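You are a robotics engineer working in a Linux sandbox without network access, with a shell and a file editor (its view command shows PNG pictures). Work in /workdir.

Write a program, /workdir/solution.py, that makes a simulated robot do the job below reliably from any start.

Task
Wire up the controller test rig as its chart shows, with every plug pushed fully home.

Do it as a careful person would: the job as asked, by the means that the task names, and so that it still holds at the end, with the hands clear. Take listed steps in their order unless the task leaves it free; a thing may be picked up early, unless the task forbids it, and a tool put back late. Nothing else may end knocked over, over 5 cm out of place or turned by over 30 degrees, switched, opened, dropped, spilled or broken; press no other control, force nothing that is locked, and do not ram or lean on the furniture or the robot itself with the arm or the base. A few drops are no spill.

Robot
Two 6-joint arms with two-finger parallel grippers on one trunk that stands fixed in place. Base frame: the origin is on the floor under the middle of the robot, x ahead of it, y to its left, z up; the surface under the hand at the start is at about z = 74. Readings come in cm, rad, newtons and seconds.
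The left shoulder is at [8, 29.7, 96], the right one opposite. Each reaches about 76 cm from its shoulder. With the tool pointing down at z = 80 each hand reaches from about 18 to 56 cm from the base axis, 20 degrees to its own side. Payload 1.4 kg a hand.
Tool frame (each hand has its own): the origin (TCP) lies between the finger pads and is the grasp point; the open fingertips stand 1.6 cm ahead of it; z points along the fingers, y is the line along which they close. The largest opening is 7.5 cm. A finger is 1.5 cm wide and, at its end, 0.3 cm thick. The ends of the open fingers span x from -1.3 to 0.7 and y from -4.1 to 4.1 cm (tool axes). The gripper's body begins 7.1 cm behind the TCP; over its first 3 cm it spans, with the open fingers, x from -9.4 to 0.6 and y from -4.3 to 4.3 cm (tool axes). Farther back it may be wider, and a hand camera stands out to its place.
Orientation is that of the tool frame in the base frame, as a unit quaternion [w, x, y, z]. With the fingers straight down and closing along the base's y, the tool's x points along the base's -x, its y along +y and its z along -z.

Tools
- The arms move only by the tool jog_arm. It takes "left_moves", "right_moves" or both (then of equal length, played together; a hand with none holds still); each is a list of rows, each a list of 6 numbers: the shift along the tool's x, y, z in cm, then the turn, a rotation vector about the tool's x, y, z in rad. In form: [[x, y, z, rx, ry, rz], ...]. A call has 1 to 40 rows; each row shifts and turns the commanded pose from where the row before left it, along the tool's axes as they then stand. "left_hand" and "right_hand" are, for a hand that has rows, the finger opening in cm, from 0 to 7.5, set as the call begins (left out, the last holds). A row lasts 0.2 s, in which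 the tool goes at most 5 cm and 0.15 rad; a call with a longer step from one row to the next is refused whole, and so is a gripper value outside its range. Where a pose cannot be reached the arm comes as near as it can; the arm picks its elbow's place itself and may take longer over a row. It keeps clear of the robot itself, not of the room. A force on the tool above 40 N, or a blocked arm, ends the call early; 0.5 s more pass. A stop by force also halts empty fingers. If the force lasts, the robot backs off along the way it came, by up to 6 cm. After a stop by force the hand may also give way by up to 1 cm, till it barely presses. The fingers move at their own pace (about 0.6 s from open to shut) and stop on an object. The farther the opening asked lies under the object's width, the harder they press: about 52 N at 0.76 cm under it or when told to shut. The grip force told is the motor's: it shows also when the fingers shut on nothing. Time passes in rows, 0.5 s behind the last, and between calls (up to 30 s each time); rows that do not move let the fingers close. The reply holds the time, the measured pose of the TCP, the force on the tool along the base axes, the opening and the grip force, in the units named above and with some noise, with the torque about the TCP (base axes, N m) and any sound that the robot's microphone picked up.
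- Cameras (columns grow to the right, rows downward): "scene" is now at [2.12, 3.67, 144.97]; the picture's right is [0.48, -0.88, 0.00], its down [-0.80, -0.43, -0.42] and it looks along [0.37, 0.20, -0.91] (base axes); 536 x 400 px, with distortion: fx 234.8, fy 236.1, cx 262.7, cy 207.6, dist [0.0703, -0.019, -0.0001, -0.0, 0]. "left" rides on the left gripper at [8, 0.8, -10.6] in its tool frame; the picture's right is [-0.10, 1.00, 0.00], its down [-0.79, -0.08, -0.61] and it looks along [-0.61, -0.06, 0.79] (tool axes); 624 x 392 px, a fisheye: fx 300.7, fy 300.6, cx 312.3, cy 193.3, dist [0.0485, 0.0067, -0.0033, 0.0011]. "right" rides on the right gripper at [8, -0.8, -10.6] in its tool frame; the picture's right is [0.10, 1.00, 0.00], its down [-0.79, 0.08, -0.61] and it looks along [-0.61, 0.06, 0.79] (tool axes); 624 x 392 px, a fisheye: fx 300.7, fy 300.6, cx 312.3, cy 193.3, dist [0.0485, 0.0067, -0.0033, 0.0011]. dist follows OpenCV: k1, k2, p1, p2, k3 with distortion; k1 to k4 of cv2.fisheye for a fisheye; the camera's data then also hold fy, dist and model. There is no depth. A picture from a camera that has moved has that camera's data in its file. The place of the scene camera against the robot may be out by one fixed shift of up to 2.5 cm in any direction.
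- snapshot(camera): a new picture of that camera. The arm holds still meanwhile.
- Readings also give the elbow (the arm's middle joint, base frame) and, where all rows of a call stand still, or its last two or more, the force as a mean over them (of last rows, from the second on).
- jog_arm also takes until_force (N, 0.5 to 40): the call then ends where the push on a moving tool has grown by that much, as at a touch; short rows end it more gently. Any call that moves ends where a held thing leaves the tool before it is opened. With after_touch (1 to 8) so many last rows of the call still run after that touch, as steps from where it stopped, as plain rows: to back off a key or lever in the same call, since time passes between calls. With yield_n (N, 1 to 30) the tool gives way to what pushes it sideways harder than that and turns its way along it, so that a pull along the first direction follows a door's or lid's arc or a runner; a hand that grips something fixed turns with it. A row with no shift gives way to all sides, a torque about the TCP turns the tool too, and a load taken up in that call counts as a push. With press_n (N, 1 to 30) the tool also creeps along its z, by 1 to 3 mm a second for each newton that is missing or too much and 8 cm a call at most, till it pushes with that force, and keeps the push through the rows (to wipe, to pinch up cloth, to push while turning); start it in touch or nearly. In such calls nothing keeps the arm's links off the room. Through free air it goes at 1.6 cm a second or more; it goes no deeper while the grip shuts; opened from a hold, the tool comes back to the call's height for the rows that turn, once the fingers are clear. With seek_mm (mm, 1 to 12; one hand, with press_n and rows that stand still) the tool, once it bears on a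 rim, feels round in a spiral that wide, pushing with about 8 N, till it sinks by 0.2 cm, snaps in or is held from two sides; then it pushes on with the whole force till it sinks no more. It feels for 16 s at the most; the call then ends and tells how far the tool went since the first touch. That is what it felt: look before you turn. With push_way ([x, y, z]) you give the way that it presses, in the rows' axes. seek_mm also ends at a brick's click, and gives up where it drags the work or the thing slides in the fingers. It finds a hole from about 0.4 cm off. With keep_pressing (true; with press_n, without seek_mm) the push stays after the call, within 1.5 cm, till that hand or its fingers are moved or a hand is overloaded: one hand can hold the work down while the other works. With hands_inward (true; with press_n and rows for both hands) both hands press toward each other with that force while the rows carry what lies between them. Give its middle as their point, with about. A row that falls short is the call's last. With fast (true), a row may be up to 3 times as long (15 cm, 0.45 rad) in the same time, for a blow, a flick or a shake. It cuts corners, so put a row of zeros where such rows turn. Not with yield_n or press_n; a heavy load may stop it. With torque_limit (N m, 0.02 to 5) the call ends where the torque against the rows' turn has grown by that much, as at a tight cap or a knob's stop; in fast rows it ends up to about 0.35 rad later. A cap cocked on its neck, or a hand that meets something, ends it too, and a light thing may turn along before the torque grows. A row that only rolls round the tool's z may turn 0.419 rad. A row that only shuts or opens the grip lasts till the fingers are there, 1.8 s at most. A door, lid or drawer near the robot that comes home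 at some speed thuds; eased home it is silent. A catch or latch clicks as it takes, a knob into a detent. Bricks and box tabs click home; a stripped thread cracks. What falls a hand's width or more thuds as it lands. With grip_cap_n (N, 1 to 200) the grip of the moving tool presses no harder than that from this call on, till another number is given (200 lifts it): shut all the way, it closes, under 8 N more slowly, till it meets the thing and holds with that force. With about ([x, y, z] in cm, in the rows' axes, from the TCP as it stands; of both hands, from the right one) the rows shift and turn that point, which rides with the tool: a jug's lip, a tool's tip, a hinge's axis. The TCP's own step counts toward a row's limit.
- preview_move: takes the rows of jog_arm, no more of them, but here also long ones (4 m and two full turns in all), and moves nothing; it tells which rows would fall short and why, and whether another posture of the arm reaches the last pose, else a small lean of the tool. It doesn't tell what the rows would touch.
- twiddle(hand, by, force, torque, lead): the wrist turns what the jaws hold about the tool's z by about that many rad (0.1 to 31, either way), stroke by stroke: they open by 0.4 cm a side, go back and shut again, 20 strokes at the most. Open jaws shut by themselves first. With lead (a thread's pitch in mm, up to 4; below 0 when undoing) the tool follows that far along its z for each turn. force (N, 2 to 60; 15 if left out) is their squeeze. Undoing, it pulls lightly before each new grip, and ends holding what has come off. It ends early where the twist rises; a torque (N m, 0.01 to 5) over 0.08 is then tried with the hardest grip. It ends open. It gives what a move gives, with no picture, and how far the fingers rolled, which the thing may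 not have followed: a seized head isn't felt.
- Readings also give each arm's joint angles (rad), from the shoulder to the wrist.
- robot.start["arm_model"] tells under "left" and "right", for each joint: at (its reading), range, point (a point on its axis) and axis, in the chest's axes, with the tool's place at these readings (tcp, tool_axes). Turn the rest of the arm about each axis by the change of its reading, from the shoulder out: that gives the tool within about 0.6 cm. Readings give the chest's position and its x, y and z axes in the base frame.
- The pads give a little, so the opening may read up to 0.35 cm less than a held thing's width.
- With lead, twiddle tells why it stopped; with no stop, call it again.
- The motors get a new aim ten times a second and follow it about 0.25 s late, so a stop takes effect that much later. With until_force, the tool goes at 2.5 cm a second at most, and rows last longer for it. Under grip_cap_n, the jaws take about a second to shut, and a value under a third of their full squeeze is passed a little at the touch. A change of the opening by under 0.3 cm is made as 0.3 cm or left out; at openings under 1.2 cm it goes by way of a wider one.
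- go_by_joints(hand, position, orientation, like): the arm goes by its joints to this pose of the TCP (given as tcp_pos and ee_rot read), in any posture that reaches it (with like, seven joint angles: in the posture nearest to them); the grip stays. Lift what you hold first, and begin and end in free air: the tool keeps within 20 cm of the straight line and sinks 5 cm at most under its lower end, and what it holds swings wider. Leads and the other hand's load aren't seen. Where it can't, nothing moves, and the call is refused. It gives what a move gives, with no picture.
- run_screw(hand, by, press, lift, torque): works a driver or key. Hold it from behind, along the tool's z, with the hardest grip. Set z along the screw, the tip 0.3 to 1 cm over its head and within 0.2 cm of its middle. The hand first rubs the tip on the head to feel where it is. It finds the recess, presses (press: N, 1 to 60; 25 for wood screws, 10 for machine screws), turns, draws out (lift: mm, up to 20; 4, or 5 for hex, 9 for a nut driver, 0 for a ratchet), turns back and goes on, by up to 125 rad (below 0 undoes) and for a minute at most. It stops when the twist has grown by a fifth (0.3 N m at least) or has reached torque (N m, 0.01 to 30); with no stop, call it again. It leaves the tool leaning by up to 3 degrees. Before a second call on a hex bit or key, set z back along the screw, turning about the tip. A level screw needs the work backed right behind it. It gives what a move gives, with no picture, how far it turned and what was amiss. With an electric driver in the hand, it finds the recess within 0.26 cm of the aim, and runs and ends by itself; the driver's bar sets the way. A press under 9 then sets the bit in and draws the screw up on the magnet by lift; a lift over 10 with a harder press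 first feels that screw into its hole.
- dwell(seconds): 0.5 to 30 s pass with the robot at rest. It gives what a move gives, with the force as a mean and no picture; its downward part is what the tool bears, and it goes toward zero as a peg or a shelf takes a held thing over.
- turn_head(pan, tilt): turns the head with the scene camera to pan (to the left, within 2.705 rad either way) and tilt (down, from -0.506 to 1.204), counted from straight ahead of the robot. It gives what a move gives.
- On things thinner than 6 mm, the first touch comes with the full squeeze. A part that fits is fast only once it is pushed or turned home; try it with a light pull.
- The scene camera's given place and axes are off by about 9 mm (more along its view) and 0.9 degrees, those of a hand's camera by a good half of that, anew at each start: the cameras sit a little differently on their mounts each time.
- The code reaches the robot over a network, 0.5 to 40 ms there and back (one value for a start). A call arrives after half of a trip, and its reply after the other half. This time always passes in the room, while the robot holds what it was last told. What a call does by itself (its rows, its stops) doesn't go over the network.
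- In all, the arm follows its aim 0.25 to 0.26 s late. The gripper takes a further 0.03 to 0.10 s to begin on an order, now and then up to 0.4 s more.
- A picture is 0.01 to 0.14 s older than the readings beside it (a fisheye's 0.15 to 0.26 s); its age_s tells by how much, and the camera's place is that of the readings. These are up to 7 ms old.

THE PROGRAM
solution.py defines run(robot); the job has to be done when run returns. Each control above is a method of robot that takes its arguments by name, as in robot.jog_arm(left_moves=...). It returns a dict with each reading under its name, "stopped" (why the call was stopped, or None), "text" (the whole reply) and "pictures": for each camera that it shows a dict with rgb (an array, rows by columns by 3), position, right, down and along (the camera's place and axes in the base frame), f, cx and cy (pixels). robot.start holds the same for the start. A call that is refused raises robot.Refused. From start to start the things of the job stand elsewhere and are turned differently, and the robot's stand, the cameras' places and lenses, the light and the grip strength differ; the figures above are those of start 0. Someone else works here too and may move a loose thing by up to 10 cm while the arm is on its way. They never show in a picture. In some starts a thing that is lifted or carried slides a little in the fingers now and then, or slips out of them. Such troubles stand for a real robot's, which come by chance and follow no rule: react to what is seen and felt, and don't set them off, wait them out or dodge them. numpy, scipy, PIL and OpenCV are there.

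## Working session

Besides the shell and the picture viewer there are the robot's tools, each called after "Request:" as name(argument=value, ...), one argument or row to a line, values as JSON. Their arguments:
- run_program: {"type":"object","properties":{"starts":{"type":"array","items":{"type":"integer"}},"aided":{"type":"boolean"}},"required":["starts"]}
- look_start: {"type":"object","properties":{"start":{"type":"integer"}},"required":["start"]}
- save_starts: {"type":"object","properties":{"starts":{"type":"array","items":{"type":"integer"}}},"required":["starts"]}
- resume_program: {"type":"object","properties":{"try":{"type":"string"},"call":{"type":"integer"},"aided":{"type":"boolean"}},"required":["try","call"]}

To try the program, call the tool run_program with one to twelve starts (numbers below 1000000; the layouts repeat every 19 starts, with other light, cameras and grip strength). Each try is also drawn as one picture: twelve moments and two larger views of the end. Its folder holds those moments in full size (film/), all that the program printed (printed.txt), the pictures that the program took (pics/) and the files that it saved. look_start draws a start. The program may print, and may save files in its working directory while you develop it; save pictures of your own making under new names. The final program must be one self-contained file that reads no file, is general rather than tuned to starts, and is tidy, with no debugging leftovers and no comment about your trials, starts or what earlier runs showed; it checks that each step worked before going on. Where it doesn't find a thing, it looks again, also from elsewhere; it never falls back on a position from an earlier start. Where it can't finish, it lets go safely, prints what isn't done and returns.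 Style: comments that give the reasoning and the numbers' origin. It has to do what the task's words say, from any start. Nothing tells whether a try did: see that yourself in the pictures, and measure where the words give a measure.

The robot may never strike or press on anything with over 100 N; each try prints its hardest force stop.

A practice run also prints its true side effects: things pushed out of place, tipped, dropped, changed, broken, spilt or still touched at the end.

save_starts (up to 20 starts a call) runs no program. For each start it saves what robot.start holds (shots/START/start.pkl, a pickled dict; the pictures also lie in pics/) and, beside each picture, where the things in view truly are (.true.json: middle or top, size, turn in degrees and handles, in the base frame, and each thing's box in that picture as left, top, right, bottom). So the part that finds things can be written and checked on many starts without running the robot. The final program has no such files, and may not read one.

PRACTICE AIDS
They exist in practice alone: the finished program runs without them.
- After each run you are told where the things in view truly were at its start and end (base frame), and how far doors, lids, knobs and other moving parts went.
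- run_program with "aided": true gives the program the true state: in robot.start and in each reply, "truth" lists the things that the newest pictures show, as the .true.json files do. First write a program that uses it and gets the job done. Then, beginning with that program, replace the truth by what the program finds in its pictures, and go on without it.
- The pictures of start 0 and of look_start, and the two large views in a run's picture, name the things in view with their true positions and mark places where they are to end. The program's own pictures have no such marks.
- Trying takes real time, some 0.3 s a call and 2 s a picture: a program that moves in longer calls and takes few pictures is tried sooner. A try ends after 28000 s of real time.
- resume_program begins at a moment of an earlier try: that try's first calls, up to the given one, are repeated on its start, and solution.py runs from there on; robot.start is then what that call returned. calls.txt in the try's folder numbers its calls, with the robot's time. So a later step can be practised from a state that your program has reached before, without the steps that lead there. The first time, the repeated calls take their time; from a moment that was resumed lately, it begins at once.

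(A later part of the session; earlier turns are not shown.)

```bash
cd /workdir; wc -l src/*; L=runs/013_start8/log.txt; grep -E "mount|SURVEY|CHOSEN|RESULT|held|jog|preview" $L | cut -c1-200 | head -64
```

```text
  267 src/p1_view.py
  254 src/p2_shape.py
  194 src/p3_arm.py
   90 src/p4_room.py
  415 src/p5_job.py
 1220 total
10 l #3 mount 0.972972972972973 [ 1.52 -4.23  1.73 -0.03  0.01 -0.1 ] [-48.24 -14.92 -77.52] [ 0.69 -0.74  1.28 -1.01 -0.52  0.03]
19 r #6 mount 0.8716216216216216 [-2.83  0.87  3.62  0.25 -0.02 -0.29] [-46.88 -15.86 -77.57] [-2.61  3.59 -6.67 -3.87  2.5   2.83]
25 l #8 SURVEY 0 [18, 10] audio(-3.9,22.2,+14) barrel(-10.5,-13.8,-17) audio(-6.1,31.2,+14) barrel(-7.8,-5.0,-17) video(-7.3,-17.5,+7) slim(-3.0,13.1,-16) wide(-5.7,4.2,-18) video(-6.2,-26.7,+5)
25 l #8 CHOSEN audio AUDIO True cost -0.6 room 2.48 40 1.9 False None
36 l #11 jog 5 None stopped in row 5 (left hand): the force on the tool changed by as much as was asked; the commanded pose now li None
38 l #13 held [-1.92  0.02 -0.53]
64 l #24 jog 5 None  snap
66 l #26 RESULT AUDIO snap 18 [ 0.   -0.01  0.05] [-7.2  0.   2.7]
71 l #28 SURVEY 0 [17, 10] barrel(-10.5,-13.7,-18) barrel(-7.8,-5.0,-17) audio(-6.5,31.3,+45) video(-7.4,-17.5,+7) slim(-3.0,13.0,-17) wide(-5.7,4.2,-18) video(-6.2,-26.8,+4)
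71 l #28 CHOSEN slim DATA True cost 0.1 room 2.02 40 1.9 False None
86 l #32 jog 5 None stopped in row 5 (left hand): the force on the tool changed by as much as was asked; the commanded pose now li None
88 l #34 held [-1.89 -0.04 -0.42]
117 l #48 jog 3 None  snap
119 l #50 RESULT DATA snap 25 [ 0.02 -0.02  0.02] [-2.9  2.3  2.6]
125 l #52 SURVEY 0 [17, 11] video(-7.3,-17.5,+7) barrel(-10.5,-13.7,-17) audio(-6.5,31.4,+47) barrel(-7.8,-5.0,-17) wide(-5.7,4.1,-19) video(-6.2,-26.5,+9)
125 l #52 CHOSEN audio HEADSET True cost 0.1 room 2.48 40 1.9 False None
141 l #57 held [-1.41  0.01 -0.65]
168 l #69 jog 5 None  snap
170 l #71 RESULT HEADSET snap 15 [-0.62 -0.    0.19] [-10.   -0.7   9.5]
176 l #73 SURVEY 0 [17, 10] barrel(-10.5,-13.8,-17) barrel(-7.8,-5.0,-17) video(-7.3,-17.5,+7) wide(-5.7,4.2,-18) video(-6.2,-26.7,+5)
176 l #73 CHOSEN wide PAD 2 True cost 0.1 room 2.17 40 1.9 False None
191 l #77 jog 5 None stopped in row 5 (left hand): the force on the tool changed by as much as was asked; the commanded pose now li None
193 l #79 held [-2.1  -0.01 -0.46]
220 l #91 jog 4 None  snap
222 l #93 RESULT PAD 2 snap 20 [ 0.17 -0.04 -0.03] [-3.6 -1.   0. ]
227 l #95 SURVEY 0 [16, 9] barrel(-10.5,-13.7,-17) video(-7.3,-17.5,+7) barrel(-7.8,-5.0,-17) video(-6.3,-26.7,+6)
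229 r #95 CHOSEN video IN True cost 0.1 room 1.97 40 1.9 False None
242 r #100 jog 5 None stopped in row 5 (right hand): the force on the tool changed by as much as was asked; the commanded pose now l None
244 r #102 held [-2.36 -0.   -0.47]
273 r #116 jog 3 None  snap
275 r #118 RESULT IN snap 25 [ 0.25  0.03 -0.01] [-4.   1.  -0.5]
281 l #120 SURVEY 0 [15, 7] barrel(-10.5,-13.7,-17) video(-7.3,-17.5,+6) barrel(-7.8,-5.0,-17)
281 l #120 CHOSEN barrel POWER True cost 0.2 room 2.42 40 1.9 False None
295 l #125 jog 5 None stopped in row 4 (left hand): the force on the tool changed by as much as was asked; the commanded pose now li None
298 l #127 jog 4 None stopped in row 3 (left hand): the force on the tool changed by as much as was asked; the commanded pose now li None
299 l #129 held [-1.83  0.06 -0.52]
328 l #143 jog 4 None  snap
330 l #145 RESULT POWER snap 20 [0.12 0.01 0.01] [-7.9  1.   5.5]
336 l #147 SURVEY 0 [13, 6] barrel(-10.2,-14.5,-27) video(-7.3,-17.5,+6)
338 r #147 CHOSEN barrel 12 V True cost 1.0 room 2.42 40 1.9 False None
352 r #153 held [-1.76 -0.08 -0.62]
361 r #157 jog 5 None stopped in row 3 (right hand): the force on the tool changed by as much as was asked; the commanded pose now l None
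367 l #159 SURVEY 0 [14, 5] barrel(-4.9,-16.6,-23) video(-7.0,-17.4,+8)
367 l #159 CHOSEN video VIDEO True cost -0.1 room 1.27 40 1.9 False None
383 l #166 held [-1.72  0.01 -0.67]
410 l #179 jog 4 None  snap
412 l #181 RESULT VIDEO snap 18 [-0.45  0.07  0.05] [-11.6   1.8   9.7]
419 l #183 SURVEY 0 [14, 7] barrel(-4.6,-16.0,-21)
421 r #183 CHOSEN barrel 12 V True cost 0.1 room 2.42 40 1.9 False None
434 l #186 SURVEY 0 [12, 6] barrel(-4.6,-16.0,-20)
433 r #186 CHOSEN barrel 12 V True cost 1.2 room 2.42 40 2.2 False None
450 l #191 SURVEY 0 [13, 0] barrel(-4.2,-17.5,-20)
449 r #191 CHOSEN barrel 12 V True cost 5.1 room 2.42 40 1.9 False None
461 l #194 SURVEY 0 [12, 6] barrel(-4.6,-16.0,-19)
460 r #194 CHOSEN barrel 12 V True cost 6.2 room 2.42 40 2.2 False None
477 r #202 held [-2.76 -0.06 -0.49]
491 l #206 SURVEY 0 [11, 4] barrel(-6.4,-18.3,-12)
490 r #206 CHOSEN barrel 12 V True cost 0.1 room 2.42 40 1.9 False None
502 l #209 SURVEY 0 [12, 5] barrel(-6.3,-17.2,-12)
501 r #209 CHOSEN barrel 12 V True cost 1.3 room 2.42 40 2.2 False None
515 r #215 held [-2.77 -0.07 -0.5 ]
548 r #232 RESULT 12 V  28 [ 0.11 -0.01 -0.02] [-3.6  0.7  0.3]
551 r #232 jog 4 None stopped in row 3 (right hand): the force on the tool passed its limit at 40 N (the readings are from after the None
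557 l #234 SURVEY 0 [13, 0] barrel(1.3,-6.6,-3)
```

```bash
cd /workdir && cat build.sh dbg.py lib.py last.sh && cat src/p1_view.py
```

```text
#!/bin/bash
cd /workdir
if [ "$1" = final ]; then cat src/p*.py | grep -v '#DBG' > solution.py; else cat src/p*.py dbg.py $1 > solution.py; fi
python -c "import ast;ast.parse(open('/workdir/solution.py').read())" && wc -l solution.py


np.set_printoptions(precision=2,suppress=True,linewidth=250)
def D(d): return np.r_[d[:3]*10,np.degrees(d[3:])]
LOGF=[];NP=[0]
def log(arm,*a):
    if not LOGF: LOGF.append(open('log.txt','w'))
    if a[0]=='jog' and not a[-1] and not arm.reply.get('heard'): return
    if a[0]=='jog': a=a[:3]+((a[3] or '')[:110],arm.reply.get('heard'))
    if a[0]=='preview' and 'every row' in a[1]: return
    print('%.0f %s #%d'%(arm.reply['clock'],arm.side[0],NP[0]),*a,file=LOGF[0],flush=True)
_snap=Arm.snapshot
def _snapshot(self):
    NP[0]+=1;return _snap(self)
Arm.snapshot=_snapshot
import pickle,json,time,glob,sys,os
for f in sorted(glob.glob('/workdir/src/p*.py')): exec(compile(open(f).read(),f,'exec'))
np.set_printoptions(precision=2,suppress=True,linewidth=170)
def loadpic(png):
    d=json.load(open(png[:-4]+'.json'));d['rgb']=cv2.imread(png)[...,::-1];return Picture(d)
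def save(n,rgb): cv2.imwrite(n,np.ascontiguousarray(np.clip(rgb,0,255).astype(np.uint8)[...,::-1]))
def D(d): return np.r_[d[:3]*10,np.degrees(d[3:])]
def zoom(p,centre,pts=(),half=(50,40),s=5,gamma=.8):
    M=np.array([[-s,0,(centre[0]+half[0])*s],[0,-s,(centre[1]+half[1])*s]],float)
    im=cv2.warpAffine((255*(p.rgb/255.)**gamma).astype(np.uint8),M,(2*half[0]*s,2*half[1]*s),flags=cv2.INTER_CUBIC)
    for P,col in pts:
        for q in np.reshape(P,(-1,2)):
            u=M@np.r_[q,1];cv2.circle(im,(int(u[0]*4),int(u[1]*4)),4,col,-1,cv2.LINE_AA,2)
    return im
def grid(ims,cols):
    ims=list(ims);ims+=[ims[0]*0]*(-len(ims)%cols)
    return np.vstack([np.hstack(ims[i:i+cols]) for i in range(0,len(ims),cols)])
def plot(series,w=640,h=160,title=''):
    im=np.full((h,w,3),255,np.uint8);lo=min(np.min(s) for s in series);hi=max(np.max(s) for s in series)+1e-9
    cols=[(0,0,220),(230,120,0),(0,150,0),(200,0,0)]
    y0=int(h-8-(0-lo)/(hi-lo)*(h-16));cv2.line(im,(0,y0),(w,y0),(200,200,200))
    for s,c in zip(series,cols):
        P=np.c_[45+np.arange(len(s))/max(len(s)-1,1)*(w-50),h-8-(np.array(s)-lo)/(hi-lo)*(h-16)].astype(np.int32)
        cv2.polylines(im,[P],False,c,1,cv2.LINE_AA)
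        for p in P: cv2.circle(im,tuple(map(int,p)),1,c,-1)
    for t,y in ((f'{hi:.2f} {title}',12),(f'{lo:.2f}',h-4)): cv2.putText(im,t,(0,y),0,.4,(0,0,0))
    im[-1]=0;return im
#!/bin/bash
ls -d /workdir/runs/* | tail -1
import contextlib
import copy

import cv2
import numpy as np
from scipy.ndimage import gaussian_filter1d, map_coordinates
from scipy.optimize import least_squares
from scipy.spatial.transform import Rotation


# ---------------------------------------------------------------- geometry

def turn(vector):
    return Rotation.from_rotvec(vector).as_matrix()


def pose(position=(0, 0, 0), axes=np.eye(3)):
    matrix = np.eye(4)
    matrix[:3, :3], matrix[:3, 3] = axes, position
    return matrix


def place(matrix, points):
    return np.asarray(points, float) @ matrix[:3, :3].T + matrix[:3, 3]


def nudged(matrix, step):
    """The pose shifted by step[:3] and turned about its own origin by step[3:]."""
    return pose(matrix[:3, 3] + step[:3], turn(step[3:]) @ matrix[:3, :3])


def difference(target, origin):
    """The step that nudges origin onto target."""
    spin = Rotation.from_matrix(target[:3, :3] @ origin[:3, :3].T).as_rotvec()
    return np.r_[target[:3, 3] - origin[:3, 3], spin]


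def heading(yaw):
    return turn([0, 0, yaw])


def yaw_of(matrix):
    return np.arctan2(matrix[1, 0], matrix[0, 0])


def hand_axes(lean, yaw=0.0):
    """Fingers down, then leant forward (degrees) and swung about the vertical (rad)."""
    return heading(yaw) @ turn([0, -np.radians(lean), 0]) @ np.diag([-1.0, 1.0, -1.0])


inverse = np.linalg.inv


class Picture:
    """A camera's picture with its lens; pose is where the camera is taken to be."""

    def __init__(self, data):
        self.rgb = np.ascontiguousarray(data["rgb"])
        self.grey = cv2.cvtColor(self.rgb, cv2.COLOR_RGB2GRAY).astype(np.float32)
        axes = np.array([data["right"], data["down"], data["along"]], float).T
        self.read = pose(data["position"], Rotation.from_matrix(axes).as_matrix())
        self.pose = self.read.copy()
        self.focal = np.array([data["f"], data.get("fy", data["f"])])
        self.centre = np.array([data["cx"], data["cy"]])
        self.dist = np.r_[data.get("dist", []), np.zeros(5)]
        self.fisheye = data.get("model") == "fisheye"

    def pixels(self, points, camera=None):
        camera = self.pose if camera is None else camera
        q = (np.asarray(points, float) - camera[:3, 3]) @ camera[:3, :3]
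        k = self.dist
        if self.fisheye:
            r = np.hypot(q[..., 0], q[..., 1]) + 1e-9
            t = np.arctan2(r, q[..., 2])
            gain = t * np.polyval([k[3], k[2], k[1], k[0], 1], t * t) / r
        else:
            depth = np.maximum(q[..., 2], 1e-3)
            r2 = np.minimum((q[..., 0] ** 2 + q[..., 1] ** 2) / depth ** 2, 3.0)
            gain = np.polyval([k[4], k[1], k[0], 1], r2) / depth
        return q[..., :2] * gain[..., None] * self.focal + self.centre

    def holds(self, uv, margin=2):
        size = np.array(self.grey.shape[::-1]) - 1
        return np.all((uv > margin) & (uv < size - margin), axis=-1)

    def sample(self, image, points, camera=None):
        uv = self.pixels(points, camera).astype(np.float32)
        return cv2.remap(image, uv[..., 0], uv[..., 1], cv2.INTER_CUBIC)


# ---------------------------------------------------------------- the rig's front
# The four devices stand in a row with their fronts in one plane. The rig frame
# has its origin in the mouth of PAD 2, x into the devices, y to the left, z up.
# The sizes (cm) are those of the equipment, taken from rectified close-ups;
# where the rig stands is found anew in every picture.

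MAT = -3.2
# left edge, right edge, top edge, grey value
FRONTS = [(29.85, 12.35, 2.75, 45), (11.8, -11.8, 2.9, 140),
          (-12.65, -20.5, 6.3, 60), (-21.2, -32.9, 2.7, 42)]
# y, and the width and height of the mouth (equal: it is round)
SOCKETS = {"HEADSET": (23.5, .42, .42), "DATA": (17.2, .92, .34),
           "AUDIO": (9.2, .42, .42), "PAD 1": (4.6, 1.29, .54), "PAD 2": (0.0, 1.29, .54),
           "POWER": (-4.6, .62, .62), "VIDEO": (-9.2, 1.49, .54),
           "12 V": (-16.56, .62, .62), "IN": (-24.95, 1.49, .54)}
# text, y, z, width, height
LABELS = [("HEADSET", 23.47, 1.81, 4.10, .61), ("DATA", 17.18, 1.82, 2.78, .80),
          ("DOCK", 21.16, -1.85, 3.81, .96), ("AUDIO", 9.22, 1.82, 3.45, .78),
          ("PAD", 5.15, 1.81, 2.41, .87), ("PAD", .55, 1.81, 2.41, .87),
          ("2", -1.39, 1.82, .66, .87), ("POWER", -4.57, 1.81, 3.50, .66),
          ("VIDEO", -9.14, 1.82, 3.50, .79), ("SUPPLY", -16.58, 3.31, 4.62, .87),
          ("12", -15.95, 1.83, 1.35, .97), ("V", -17.49, 1.81, .87, 1.02),
          ("IN", -24.92, 1.82, 1.23, 1.05), ("MONITOR", -27.12, -1.85, 4.95, .80)]
DISPLAY = (-16.58, 4.99, 5.99, 1.56)
RES = 20            # px per cm of the drawing: what a hand camera resolves from 15 cm
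TOP_LEFT = (36.0, 11.0)
PLANE_Y, PLANE_Z = np.meshgrid(TOP_LEFT[0] - np.arange(76 * RES) / RES,
                               TOP_LEFT[1] - np.arange(19 * RES) / RES)
PLANE = np.stack([np.zeros_like(PLANE_Y), PLANE_Y, PLANE_Z], axis=-1)


def lettering(word):
    """The ink (0..1) of a word in bold capitals, cut to its outline."""
    ink = np.zeros((160, 110 * len(word) + 60), np.uint8)
    cv2.putText(ink, word, (20, 120), cv2.FONT_HERSHEY_SIMPLEX, 4, 255, 16, cv2.LINE_AA)
    left, top, width, height = cv2.boundingRect(ink)
    return ink[top:top + height, left:left + width].astype(np.float32) / 255


def draw_front():
    """A grey drawing of the fronts, and the boxes (y, z, width, height) of its landmarks."""
    def cover(y, z, width, height):
        dy, dz = abs(PLANE_Y - y) - width / 2, abs(PLANE_Z - z) - height / 2
        outside = np.hypot(PLANE_Y - y, PLANE_Z - z) - width / 2 if width == height else np.maximum(dy, dz)
        return np.clip(0.5 - outside * RES, 0, 1)

    def paint(share, grey):
        drawing[:] += share * (grey - drawing)

    drawing = np.full(PLANE_Y.shape, 90, np.float32)
    marks = []
    for left, right, top, grey in FRONTS:
        paint(cover((left + right) / 2, (top + MAT) / 2, left - right, top - MAT), grey)
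    light = drawing > 100
    for y, width, height in SOCKETS.values():
        paint(cover(y, 0, width + .16, height + .16), 110)
        paint(cover(y, 0, width, height), 28)
        marks.append((y, 0, width + .7, height + .7))
    for text, y, z, width, height in LABELS:
        ink = cv2.GaussianBlur(np.pad(lettering(text), 10), (0, 0), 2)
        rows, columns = np.array(ink.shape) - 20
        u = (y - PLANE_Y) / width * columns + columns / 2 + 9.5
        v = (z - PLANE_Z) / height * rows + rows / 2 + 9.5
        paint(cv2.remap(ink, u.astype(np.float32), v.astype(np.float32), cv2.INTER_LINEAR),
              np.where(light, 28, 170))
        marks.append((y, z, width + .4, height + .5))
    paint(cover(*DISPLAY), 18)
    y, z, width, height = DISPLAY
    marks += [(y + side * (width / 2 - .3), z, 1.4, height + .5) for side in (1, -1)]
    return cv2.GaussianBlur(drawing, (0, 0), 0.9), marks


def window(box, grow=0):
    """The part of the drawing that a box covers, grown by some pixels."""
    y, z, width, height = box
    u, v = round((TOP_LEFT[0] - y) * RES), round((TOP_LEFT[1] - z) * RES)
    du, dv = round(width * RES / 2) + grow, round(height * RES / 2) + grow
    return slice(v - dv, v + dv + 1), slice(u - du, u + du + 1)


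DRAWING, MARKS = draw_front()


def summit(before, at, after):
    """Where a parabola through three neighbouring values peaks."""
    return (before - after) / (2 * np.minimum(before - 2 * at + after, -1e-9))


def match_marks(picture, reach):
    """For each landmark in view: its correlation at all shifts up to reach (px)."""
    maps = {}
    for box in MARKS:
        if picture.holds(picture.pixels(PLANE[window(box)][[0, -1], [0, -1]])).all():
            seen = picture.sample(picture.grey, PLANE[window(box, reach)])
            maps[box] = cv2.matchTemplate(seen, DRAWING[window(box)], cv2.TM_CCOEFF_NORMED)
    return maps


def peak_shift(scores):
    """The best shift (y, z in cm) in a correlation map and its score, 0 if on the rim."""
    v, u = np.unravel_index(scores.argmax(), scores.shape)
    reach = len(scores) // 2
    if max(abs(u - reach), abs(v - reach)) == reach:
        return np.zeros(2), 0.0
    shift = reach - np.array([u + summit(*scores[v, u - 1:u + 2]), v + summit(*scores[v - 1:v + 2, u])])
    return shift / RES, scores[v, u]


def locate(picture, slack=(1.0, 0.04)):
    """Refine picture.pose from the landmarks on the fronts; returns how many agree.

    slack is how far (cm, rad) the given pose may be out.
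    """
    prior = picture.pose.copy()
    weights = 1 / np.repeat(slack, 3)
    # All landmarks vote for one shift first, since alike sockets repeat every 4.6 cm.
    maps = match_marks(picture, 2 * RES)
    if len(maps) < 4:
        return 0
    votes = sum(np.maximum(cv2.dilate(m, np.ones((7, 7))), 0) ** 3 for m in maps.values())
    picture.pose[1:3, 3] -= peak_shift(cv2.GaussianBlur(votes, (0, 0), 2))[0]
    step = difference(picture.pose, prior)
    for reach, least, spread in ((16, .6, 1.0), (7, .65, .3), (4, .7, .15)):
        points, seen, trust = [], [], []
        for box, scores in match_marks(picture, reach).items():
            shift, score = peak_shift(scores)
            if score > least:
                points.append([0, box[0], box[1]])
                seen.append(picture.pixels(np.r_[0, box[:2] + shift]))
                # A half hidden landmark correlates worse and its peak is less sure.
                trust.append(min(1.0, .1 / (1 - score + 1e-6)))
        if len(points) < 4:
            picture.pose = prior
            return 0
        trust = np.array(trust)[:, None] / spread

        def misses(x):
            return picture.pixels(points, nudged(prior, x)) - seen

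        for _ in range(3):
            soft = trust / np.sqrt(1 + ((misses(step) * trust) ** 2).sum(1, keepdims=True) / 4)
            step = least_squares(lambda x: np.r_[(misses(x) * soft).ravel(), x * weights], step, method="lm").x
        picture.pose = nudged(prior, step)
    return int((np.linalg.norm(misses(step), axis=1) < .6).sum())


def search_front(picture):
    """Locate a picture with no idea where the rig stands; returns how many landmarks agree.

    The tester's white front with its five sockets is looked for on upright planes
    at all distances, a little turned and tilted, since the wrist may be out by 6 degrees.
    """
    coarse = 5
    box = window((0, .4, 22.6, 4.4))
    template = cv2.GaussianBlur(DRAWING, (0, 0), 4)[box][::RES // coarse, ::RES // coarse]
    y, z = np.meshgrid(np.arange(50, -50, -1 / coarse), np.arange(9, -9, -1 / coarse))
    plane = np.stack([0 * y, y, z], axis=-1)
    # A faint checker keeps blank areas, whose correlation is 0 / 0, from winning.
    checker = (np.indices(y.shape).sum(0) % 2 * 4).astype(np.float32)
    eye = picture.read[:3, 3]
    trials = []
    for distance in np.geomspace(18, 50, 24):
        for yaw in np.radians([-16, -8, 0, 8, 16]):
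            for roll in np.radians([-5, -2.5, 0, 2.5, 5]):
                frame = pose([*eye[:2], 77], heading(yaw) @ turn([roll, 0, 0])) @ pose([distance, 0, 0])
                seen = picture.sample(picture.grey, plane, inverse(frame) @ picture.read)
                seen = cv2.GaussianBlur(seen, (0, 0), .8) + checker
                scores = cv2.matchTemplate(seen, template, cv2.TM_CCOEFF_NORMED)
                _, score, _, (u, v) = cv2.minMaxLoc(scores)
                trials.append((score, frame @ pose(plane[v, u] - PLANE[box][0, 0])))
    results = []
    for _, frame in sorted(trials, key=lambda trial: -trial[0])[:6]:
        picture.pose = inverse(frame) @ picture.read
        locate(picture, (5.0, .15))
        results.append((locate(picture, (5.0, .15)), picture.pose))
    count, picture.pose = max(results, key=lambda result: result[0])
    return count
```

```bash
cd /workdir && cat src/p2_shape.py
```

```text
# ---------------------------------------------------------------- outlines

def section(x, width, height, radius):
    """Points round a rounded rectangle that stands across the x axis."""
    quarter = np.arange(24) // 6
    angle = (quarter + np.arange(24) % 6 / 5) * np.pi / 2
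    y = np.where(quarter % 3 == 0, 1, -1) * (width / 2 - radius) + radius * np.cos(angle)
    z = np.where(quarter < 2, 1, -1) * (height / 2 - radius) + radius * np.sin(angle)
    return np.stack([np.full(24, x), y, z], axis=1)


def cone(x0, radius0, x1, radius1):
    return np.vstack([section(x, 2 * r, 2 * r, r) for x, r in ((x0, radius0), (x1, radius1))])


class Kind:
    """A kind of plug. Its frame: x along it, the origin on the shoulder behind the metal tip."""

    def __init__(self, colour, width, height, length, tip, relief=1.02):
        self.colour, self.width, self.height, self.length, self.tip = colour, width, height, length, tip
        self.round = width == height
        radius = width / 2 if self.round else .23
        body = np.vstack([section(x, width, height, radius) for x in (0, -length)])
        end = -length - relief
        # Body and strain relief are measured; the cord may bend anywhere in a funnel behind them.
        self.parts = [body, cone(-length, .41, end, .27)]
        self.covers = [cone(end + .1, .35, end - 2, .75)]


KINDS = {"audio": Kind("green", 1.05, 1.05, 2.7, 1.5, relief=1.22),
         "slim": Kind("yellow", 1.35, 1.0, 2.75, .7), "wide": Kind("yellow", 1.66, 1.11, 2.76, 1.0),
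         "barrel": Kind("red", 1.17, 1.17, 2.7, 1.1), "video": Kind("blue", 2.07, 1.22, 2.76, 1.0)}


def tint(rgb, colour):
    """How strongly each pixel shows a lead's colour; grey things give about 0."""
    r, g, b = np.moveaxis(rgb.astype(np.float32), -1, 0)
    return {"green": g - np.maximum(r, b), "yellow": np.minimum(r, g) - b,
            "red": r - np.maximum(g, b), "blue": b - np.maximum(r, g)}[colour]


def outline(picture, parts, covers, where):
    """Points along the silhouette of convex parts: on the thing, in the picture, and their normals."""
    hulls = []
    for vertices in parts + covers:
        uv = picture.pixels(place(where, vertices))
        order = cv2.convexHull(uv.astype(np.float32), returnPoints=False)[:, 0]
        along = np.roll(uv[order], -1, 0) - uv[order]
        length = np.linalg.norm(along, axis=1) + 1e-9
        hulls.append((vertices[order], uv[order], along[:, ::-1] * [1, -1] / length[:, None], length))
    found = []
    for k, (vertices, uv, normals, length) in enumerate(hulls[:len(parts)]):
        run = np.r_[0, np.cumsum(length)]
        marks = np.arange(.5, run[-1], max(1.0, run[-1] / 120))
        edge = np.searchsorted(run, marks) - 1
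        share = ((marks - run[edge]) / length[edge])[:, None]
        points = vertices[edge] * (1 - share) + np.roll(vertices, -1, 0)[edge] * share
        at = picture.pixels(place(where, points))
        free = picture.holds(at, 4)
        for _, corners, sides, _ in hulls[:k] + hulls[k + 1:]:
            free &= (((at + normals[edge])[:, None] - corners) * sides).sum(2).max(1) > 1.5
        found.append((points[free], at[free], normals[edge][free]))
    return [np.concatenate(column) for column in zip(*found)]


def find_edges(field, at, normals, reach):
    """How far along each normal the field drops most, and by how much."""
    offsets = np.arange(-reach - 2.5, reach + 2.51, .25)
    uv = at[:, None] + normals[:, None] * offsets[:, None]
    profile = map_coordinates(field, [uv[..., 1], uv[..., 0]], order=1, mode="nearest")
    slope = -gaussian_filter1d(profile, 3.2, axis=1, order=1, mode="nearest")
    row, i = np.arange(len(at)), slope[:, 10:-10].argmax(1) + 10
    before, top, after = slope[row, i - 1], slope[row, i], slope[row, i + 1]
    drop = np.where((top > before) & (top >= after), profile[row, i - 9] - profile[row, i + 9], 0)
    return offsets[i] + .25 * np.clip(summit(before, top, after), -1, 1), drop


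def fit_outline(picture, field, parts, covers, prior, slack, reaches=(8, 5, 3, 2, 1.5), least=14):
    """Move a thing from prior till its silhouette lies on the edges of the field.

    slack says how far (cm, rad; in the thing's own axes) prior may be out: six
    numbers, or a matrix whose columns are such steps. Returns the pose and the
    share of the silhouette that has an edge within 0.8 px.
    """
    basis = np.diag(slack) if np.ndim(slack) == 1 else slack
    state, share = np.zeros(6), 0.0

    def moved(x):
        step = basis @ x
        return prior @ pose(step[:3], turn(step[3:]))

    for reach in reaches:
        points, at, normals = outline(picture, parts, covers, moved(state))
        if len(points) < 15:
            return prior, 0.0
        offset, drop = find_edges(field, at, normals, reach)
        good = drop > max(least, .25 * np.percentile(drop, 80))
        if good.sum() < 10:
            return prior, 0.0

        def misses(x):
            return (((picture.pixels(place(moved(x), points)) - at) * normals).sum(1) - offset)[good]

        for _ in range(3):
            miss = misses(state)
            slopes = np.stack([(misses(state + 1e-3 * e) - miss) / 1e-3 for e in np.eye(6)], axis=1)
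            # Neighbouring edge points share their errors, so each counts as if 1 px unsure.
            weight = 1 / (1 + (miss / (.08 * reach ** 2 + .25)) ** 2)
            normal = slopes.T @ (slopes * weight[:, None]) + np.eye(6)
            state = state - np.linalg.solve(normal, slopes.T @ (weight * miss) + state)
        share = (abs(misses(state)) < .8).sum() / len(points)
    return moved(state), share


# The corner of the fingertips that is lowest when the hand leans forward (tool frame).
CORNER = np.array([.55, 0, 1.6])


def finger_parts(opening):
    """The last 2.6 cm of both wedge-shaped fingers in the tool frame, and their roots."""
    def level(side, z, near, far, thick_near, thick_far):
        return [(x, side * (opening / 2 + y), z)
                for x, y in ((near, 0), (far, 0), (near, thick_near), (far, thick_far))]

    tips = [level(s, 1.6, .55, -.58, .28, .28) + level(s, -1, .55, -2.66, .74, .6) for s in (1, -1)]
    roots = [level(s, -.9, .7, -2.66, .85, .7) + level(s, -4, .7, -6, 3, 3) for s in (1, -1)]
    return list(np.array(tips)), list(np.array(roots))


def find_mount(pictures, mount, opening):
    """Where the camera really sits on the hand, from the open fingertips in its pictures.

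    The fingers stay put from picture to picture, so in the brightest of all they
    stand dark against a light ground. Returns the mount and how well it fits.
    """
    picture = copy.copy(pictures[0])
    picture.pose = mount
    dark = -np.max([p.rgb.max(2) for p in pictures], axis=0).astype(np.float32)
    parts, covers = finger_parts(opening)
    points, _, normals = outline(picture, parts, covers, pose())
    shifts = np.mgrid[-1.6:1.7:.16, -1.3:1.4:.16, -1.6:1.7:.32].reshape(3, -1).T
    at = picture.pixels(points[::3] + shifts[:, None])
    soft = cv2.GaussianBlur(dark, (0, 0), 1.5)
    inner, outer = (map_coordinates(soft, (at + side * normals[::3]).T[::-1], order=1, mode="nearest")
                    for side in (-3, 3))
    start = shifts[np.clip(inner - outer, -60, 60).sum(0).argmax()]
    tool, share = fit_outline(picture, dark, parts, covers, pose(start), [1, 1, 1, .005, .005, .005])
    return inverse(tool) @ mount, share


# ---------------------------------------------------------------- plugs on the mat

TOP_RES = 8         # px per cm of the view from above
TOP_X, TOP_Y = np.meshgrid(-np.arange(34 * TOP_RES) / TOP_RES,
                           40 - np.arange(80 * TOP_RES) / TOP_RES, indexing="ij")
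ABOVE = np.stack([TOP_X, TOP_Y, np.full(TOP_X.shape, MAT + .5)], axis=-1)
COLOURS = ("green", "yellow", "red", "blue")


def mark_leads(picture):
    """Note in the picture how much (0..1) each pixel shows each lead's colour."""
    seen = picture.holds(picture.pixels(ABOVE))
    # The mat is grey, so its colour is the camera's cast.
    mat = np.median(picture.sample(picture.rgb, ABOVE)[seen], axis=0) + 1 if seen.any() else np.ones(3)
    rgb = (picture.rgb * (mat.mean() / mat)).astype(np.float32)
    picture.leads = {colour: np.clip((tint(rgb, colour) / (rgb.max(2) + .15 * float(mat.mean())) - .1) / .2, 0, 1)
                     for colour in COLOURS}


def plug_stencil(kind, yaw):
    """Weights that add up to 1 on a plug with its cord and clear mat around it."""
    ahead, left = -np.mgrid[-4 * TOP_RES:4 * TOP_RES + 1, -4 * TOP_RES:4 * TOP_RES + 1] / TOP_RES
    along = ahead * np.cos(yaw) + left * np.sin(yaw)
    across = abs(left * np.cos(yaw) - ahead * np.sin(yaw))
    body = (abs(along) < 1.3) & (across < kind.width / 2 - .05)
    cord = (along < -1.6) & (along > -3.2) & (across < .2)
    sides = (abs(along) < 1.3) & (abs(across - kind.width / 2 - .6) < .3)
    ahead = (abs(along - 2.4) < .6) & (across < kind.width / 2)
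    behind = (abs(along + 2.6) < .6) & (abs(across - .85) < .3)
    return sum(weight * area / area.sum() for weight, area in
               ((.8, body), (.2, cord), (-.35, sides), (-.25, ahead), (-.2, behind))).astype(np.float32)


def fit_lying(picture, kind, guess, reaches=(8, 5, 3, 2, 1.5), covers=()):
    """Fit a plug that lies on the mat; its height and tilt have little freedom."""
    prior = pose([*guess[:2, 3], MAT + kind.height / 2], heading(yaw_of(guess)))
    return fit_outline(picture, tint(picture.rgb, kind.colour), kind.parts, [*kind.covers, *covers], prior,
                       [.7, .7, .02, .01, .015, .3], reaches)


def find_plugs(picture, colour):
    """The plugs of one colour on the mat, as (fit, name of kind, pose), best first."""
    shown = picture.sample(picture.leads[colour], ABOVE)
    names = [name for name, kind in KINDS.items() if kind.colour == colour]
    yaws = np.radians(np.arange(-180, 180, 12))
    scores = np.array([cv2.filter2D(shown, -1, plug_stencil(KINDS[names[0]], yaw),
                                    borderType=cv2.BORDER_CONSTANT) for yaw in yaws])
    best = scores.max(0)
    found = []
    for _ in range(5):
        v, u = np.unravel_index(best.argmax(), best.shape)
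        if best[v, u] < .5:
            break
        middle, yaw = ABOVE[v, u], yaws[scores[:, v, u].argmax()]
        best[np.linalg.norm(ABOVE - middle, axis=-1) < 1.6] = 0
        fits = []
        for name in names:
            for way in (yaw, yaw + np.pi):
                guess = pose(middle, heading(way)) @ pose([1.35, 0, 0])
                where, share = fit_lying(picture, KINDS[name], guess, (5, 3, 2, 1.5))
                fits.append((share - .1 * (way != yaw), name, where))
        found.append(max(fits, key=lambda fit: fit[0]))
    plugs = []
    for fit in sorted(found, key=lambda fit: -fit[0]):
        # A strain relief can pass for a small plug that faces backward, inside the real one.
        if fit[0] > .45 and all(axis_gap(fit[2], other[2]) > .8 for other in plugs):
            plugs.append(fit)
    return plugs


def axis_gap(first, second):
    """The least distance between two plugs' axes, from shoulder to strain relief."""
    axis = np.linspace([0, 0, 0], [-3.7, 0, 0], 12)
    return np.linalg.norm(place(first, axis)[:, None] - place(second, axis), axis=2).min()


def fit_plugged(picture, kind, socket):
    """Fit a plug that sits in a socket, at whatever depth it shows best."""
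    fits = [fit_outline(picture, tint(picture.rgb, kind.colour), kind.parts, kind.covers,
                        pose([x, SOCKETS[socket][0], 0]), [.4, .06, .02, .01, .01, .02], (4, 3, 2, 1.5))
            for x in (0, -.5, -1)]
    return max(fits, key=lambda fit: fit[1])


def jaws_on(kind, held):
    """The fingertips, shut on a plug, in the plug's frame."""
    return [place(inverse(held), part) for part in finger_parts(kind.width + .1)[0]]


def fit_held(picture, kind, held, reaches=(8, 5, 3, 2, 1.5)):
    """Fit a plug between the fingers; held is its pose in the tool frame, and is returned renewed.

    The jaws fix it sideways. It can slide and pivot between them, but one camera
    can't tell a slide along its line of sight, so that distance is kept.
    """
    where = picture.tool @ held
    sight = place(inverse(where), picture.pose[:3, 3])
    basis = np.diag([0, .03, 0, .005, .15, .01])
    basis[:3, 2] = .3 * np.cross(sight / np.linalg.norm(sight), [0, 1, 0])
    where, share = fit_outline(picture, tint(picture.rgb, kind.colour), kind.parts,
                               kind.covers + jaws_on(kind, held), where, basis, reaches)
    return inverse(picture.tool) @ where, share
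```

```bash
cd /workdir && cat src/p3_arm.py src/p4_room.py
```

```text
# ---------------------------------------------------------------- the arms

STILL = np.zeros(6)


class Chain:
    """An arm's six joints, from the model that the robot gives."""

    JOINTS = [0, 1, 3, 4, 5, 6]     # the third entry is no joint on this arm

    def __init__(self, start, side):
        model = start["arm_model"][side]
        self.at, self.point, self.axis, self.range = (
            np.array(model[key])[self.JOINTS] for key in ("at", "point", "axis", "range"))
        self.chest = pose(start["chest position"], np.array(start["chest axes"]).T)
        self.tool = pose(model["tcp"], Rotation.from_matrix(np.array(model["tool_axes"]).T).as_matrix())

    def forward(self, angles):
        """The tool's pose in the base frame, and its step for a turn of each joint."""
        link, points, axes = self.chest, [], []
        for angle, point, axis in zip(angles - self.at, self.point, self.axis):
            points.append(place(link, point))
            axes.append(link[:3, :3] @ axis)
            spin = turn(axis * angle)
            link = link @ pose(point - spin @ point, spin)
        tool = link @ self.tool
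        return tool, np.hstack([np.cross(axes, tool[:3, 3] - points), axes]).T

    def solve(self, goal, angles):
        for _ in range(12):
            tool, slopes = self.forward(angles)
            angles = angles + np.clip(np.linalg.solve(slopes, difference(goal, tool)), -.4, .4)
        return angles


class Trouble(Exception):
    """A step did not work; the job looks at the bench again and goes on from what it sees."""


class Arm:
    """One arm. Its goals are true poses of the tool in the rig frame.

    The motors' readings are out by millimetres and degrees, so each picture that
    shows the rig renews the error from the read pose to the true one. The tool also
    comes to rest beside its command; that lag is learnt and added to each goal.
    """

    # N cm/rad, from the lag of each joint against its torque. The wrist is 25 times softer.
    STIFFNESS = np.array([400, 400, 400, 15, 15, 15]) * 100.0

    def __init__(self, robot, side):
        self.robot, self.side = robot, side
        self.sign = 1 if side == "left" else -1
        self.reply = robot.start
        self.chain = Chain(robot.start, side)
        self.command = self.read()
        self.first_picture = Picture(robot.start["pictures"][side])
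        self.mount = self.given_mount = inverse(self.read()) @ self.first_picture.read
        self.frame = pose()         # base frame to rig frame
        self.error = self.lag = STILL
        self.sounds = ""

    def reading(self, name):
        return np.array(self.reply[f"{self.side}_{name}"])

    def read(self):
        w, x, y, z = self.reading("ee_rot")
        return pose(self.reading("tcp_pos"), Rotation.from_quat([x, y, z, w]).as_matrix())

    def angles(self):
        return self.reading("joint angles")[Chain.JOINTS]

    def tool(self):
        return nudged(self.frame @ self.read(), self.error)

    def aim(self, goal):
        """The command (base frame) that brings the tool to a goal."""
        return nudged(inverse(self.frame) @ nudged(goal, -self.error), self.lag)

    def loaded(self, goal, force, point):
        """The command that holds the tool at a goal while it exerts a force at a point (tool frame).

        A command that merely lies ahead of the tool would bend the soft wrist and
        turn the push downward, so each joint is led by its own share of the load.
        """
        angles = self.chain.solve(self.aim(goal), self.angles())
        torques = self.chain.forward(angles)[1].T @ np.r_[force, np.cross(goal[:3, :3] @ point, force)]
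        return self.chain.forward(angles + torques / self.STIFFNESS)[0]

    def rows(self, commands, pace):
        """Rows that lead from the present command through the given ones, pace cm at most each."""
        rows = []
        for start, end in zip([self.command] + commands, commands):
            step = difference(end, start)
            count = int(max(np.linalg.norm(step[:3]) / pace, np.linalg.norm(step[3:]) / .14)) + 1
            for k in range(count):
                axes = nudged(start, step * k / count)[:3, :3]
                rows.append(np.r_[step[:3] @ axes, step[3:] @ axes] / count)
        return rows

    def jog(self, rows, opening=None, **options):
        """Run rows and keep track of the commanded pose; returns why they were stopped."""
        if len(rows) > 40:
            return self.jog(rows[:40], opening, **options) or self.jog(rows[40:], **options)
        options[self.side + "_moves"] = [row.tolist() for row in rows]
        if opening is not None:
            options[self.side + "_hand"] = float(opening)
        self.reply = self.robot.jog_arm(**options)
        self.sounds += str(self.reply.get("heard", ""))
        path = [self.command]
        for row in rows:
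            path += [path[-1] @ pose(row[:3] * k / 10, turn(row[3:] * k / 10)) for k in range(1, 11)]
        stopped = self.reply["stopped"]
        if not stopped:
            self.command = path[-1]
        elif "the measured one" in stopped:
            self.command = self.read()
        else:
            # The command then lies on the path, as far along as the tool got.
            self.command = min(path, key=lambda p: np.linalg.norm(p[:3, 3] - self.read()[:3, 3]))
        log(self, 'jog', len(rows), opening, stopped)  #DBG
        return stopped

    def send(self, commands, pace=4.0, rest=2, **options):
        """Go through commands; the rows of rest let the arm stop before a picture is taken."""
        return self.jog(self.rows(commands, pace) + [STILL] * rest, **options)

    def move(self, *goals, **options):
        """Go through goals in free air."""
        stopped = self.send([self.aim(goal) for goal in goals], **options)
        miss = difference(self.command, self.read())
        if stopped or np.linalg.norm(miss[:3]) > 2.5:
            raise Trouble(f"the {self.side} arm did not get where it was sent")
        # Friction makes each single lag a millimetre or two unsure, so it is averaged.
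        self.lag = self.lag + .6 * (miss - self.lag)

    def grip(self, opening):
        self.jog([STILL] * 3, opening)
        return float(self.reading("finger_gap"))

    def reaches(self, *goals):
        """Whether the arm can go through these goals without meeting its limits or the robot."""
        rows = self.rows([self.aim(goal) for goal in goals], 8.0)
        if len(rows) > 40:
            return False
        reply = self.robot.preview_move(**{self.side + "_moves": [row.tolist() for row in rows]})
        log(self, 'preview', reply["text"][:200])  #DBG
        return "fall short" not in reply["text"]

    def snapshot(self):
        reply = self.robot.snapshot(camera=self.side)
        self.sounds += str(reply.get("heard", ""))
        return Picture(reply["pictures"][self.side])

    def look(self):
        """A picture, placed in the rig frame by the landmarks if enough of them show."""
        picture = self.snapshot()
        read = self.frame @ picture.read @ inverse(self.given_mount)
        picture.pose = nudged(read, self.error) @ self.mount
        guess = picture.pose.copy()
        picture.marks = locate(picture)
        if picture.marks >= 5:
            self.error = difference(picture.pose @ inverse(self.mount), read)
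        else:
            picture.pose = guess
        picture.tool = picture.pose @ inverse(self.mount)
        return picture

    def find_rig(self, places):
        """Look for the rig from these places (base frame), then learn how the camera sits."""
        pictures = [self.first_picture]
        for position, lean in places:
            self.send([pose(position, hand_axes(lean))], rest=3, opening=7.5)
            pictures.append(self.snapshot())
            if search_front(pictures[-1]) >= 10:
                break
        else:
            return False
        picture = pictures[-1]
        self.frame = pose(picture.pose[:3, 3] - picture.read[:3, 3])
        self.error = difference(picture.pose @ inverse(self.mount), self.frame @ self.read())
        # Over the light mat the dark fingers show best.
        for x, lean in ((-17, 3), (-14, -8)):
            self.move(pose([x, 16 * self.sign, 20], hand_axes(lean)))
            pictures.append(self.snapshot())
        mount, share = find_mount(pictures, self.mount, float(self.reading("finger_gap")))
        log(self, 'mount', share, D(difference(mount, self.mount)), self.frame[:3, 3], D(self.error))  #DBG
        if share < .5:
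            return False
        self.error = difference(self.tool() @ self.mount @ inverse(mount), self.frame @ self.read())
        self.mount = mount
        return True


# ---------------------------------------------------------------- room for the hand

WALL = 35.6         # the side wall, beside the dock (rig frame)


def hand_points(opening):
    """Points on the hand's outside in the tool frame: fingers, rail, camera and wrist."""
    half = opening / 2
    far_edge = np.array([(-.58, half + .3, 1.6), (-2.66, half + .7, -1), (-4, half + 1, -2.2),
                         (-6.5, half + 1.6, -3.8), (-9.4, half + 2.7, -5.5), (-9.4, 4.3, -9.5)])
    points = np.vstack([np.linspace(far_edge[:-1], far_edge[1:], 6).reshape(-1, 3),
                        [(.55, half + .3, 1.6), (.6, half + 2.7, -6.5), (.6, 4.3, -9.5),
                         (10.2, 2.3, -12.5), (8.7, 2.3, -14), (-11.5, 3, -15), (.5, 3.5, -26)]])
    return np.vstack([points, points * [1, -1, 1]])


def hand_fits(tool, opening):
    """Whether the hand keeps off the wall, the fronts and what stands 2 cm behind them."""
    x, y, z = place(tool, hand_points(opening)).T
    hits = (y > WALL) | ((x > 2) & (z < 15))
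    for left, right, top, _ in FRONTS:
        hits |= (x > -.1) & (y < left + .3) & (y > right - .3) & (z < top + .2)
    return not hits.any()


class Plug:
    """A plug as it was last seen."""

    def __init__(self, name, where, picture, socket=None):
        self.name, self.kind, self.pose, self.picture = name, KINDS[name], where, picture
        self.socket = socket        # the socket that it hangs in, if it isn't on the mat

    def at(self, back):
        return place(self.pose, [-back, 0, 0])


class Grip:
    """A way to take a plug: the hand's lean (degrees), and how far behind the shoulder
    the fingers' lowest corner comes down. A reversed hand faces the plug's cord."""

    def __init__(self, lean, back, reverse=False):
        self.lean, self.back, self.reverse = lean, back, reverse
        self.room = 0.0

    def opening(self, kind):
        # Each finger needs its 0.3 cm of thickness and some air out of the room beside the plug.
        return kind.width + 2 * np.clip(.55 * (self.room - .3), .3, .8)

    def tool(self, plug, above=0.0):
        axes = hand_axes(self.lean, yaw_of(plug.pose) + np.pi * self.reverse)
        corner = plug.at(self.back) + [0, 0, above - plug.kind.height / 2]
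        tool = pose(corner - axes @ CORNER, axes)
        # Leant backward, the fingers' other corner is the lower one.
        tool[2, 3] += 1.13 * max(0, -np.sin(np.radians(self.lean)))
        return tool


def grip_room(plug, plugged):
    """A function that tells how much free room (cm) the fingers have on both sides of a grip."""
    picture, kind = plug.picture, plug.kind
    own = np.zeros(picture.grey.shape, np.uint8)
    for part in kind.parts + [cone(-kind.length, .3, -6, .5)]:
        hull = cv2.convexHull(picture.pixels(place(plug.pose, part)).round().astype(np.int32))
        cv2.fillConvexPoly(own, hull, 1)
    own = cv2.dilate(own, np.ones((5, 5)))
    along, across = np.meshgrid(np.arange(-7, 3, .1), np.arange(-3.5, 3.55, .1))
    flat = place(pose(plug.pose[:3, 3], heading(yaw_of(plug.pose))), np.stack([along, across, 0 * along], -1))

    def taken(colour, height):
        points = flat * [1, 1, 0] + [0, 0, height]
        shown = picture.sample(picture.leads[colour], points) > .5
        return shown & (picture.sample(own, points) == 0) if colour == kind.colour else shown

    low = np.any([taken(colour, MAT + .3) for colour in COLOURS], axis=0)
    # A plugged cord leaves its socket straight and sinks to the mat within some 12 cm.
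    high = np.zeros_like(low)
    for socket, colour in plugged.items():
        aside = abs(flat[..., 1] - SOCKETS[socket][0])
        high |= taken(colour, -.9) & (flat[..., 0] > -10) & (aside < 1.2 - .3 * flat[..., 0])
        high |= (flat[..., 0] > -4) & (aside < .8)

    def room(grip):
        middle = -grip.back + (.55 - grip.lean / 70) * (-1 if grip.reverse else 1)
        gaps = np.r_[abs(across[low & (abs(along - middle) < .9)]),
                     abs(across[high & (abs(along - middle) < 2.2)]) - .5, 3.0]
        return gaps.min() - kind.width / 2

    return room
```

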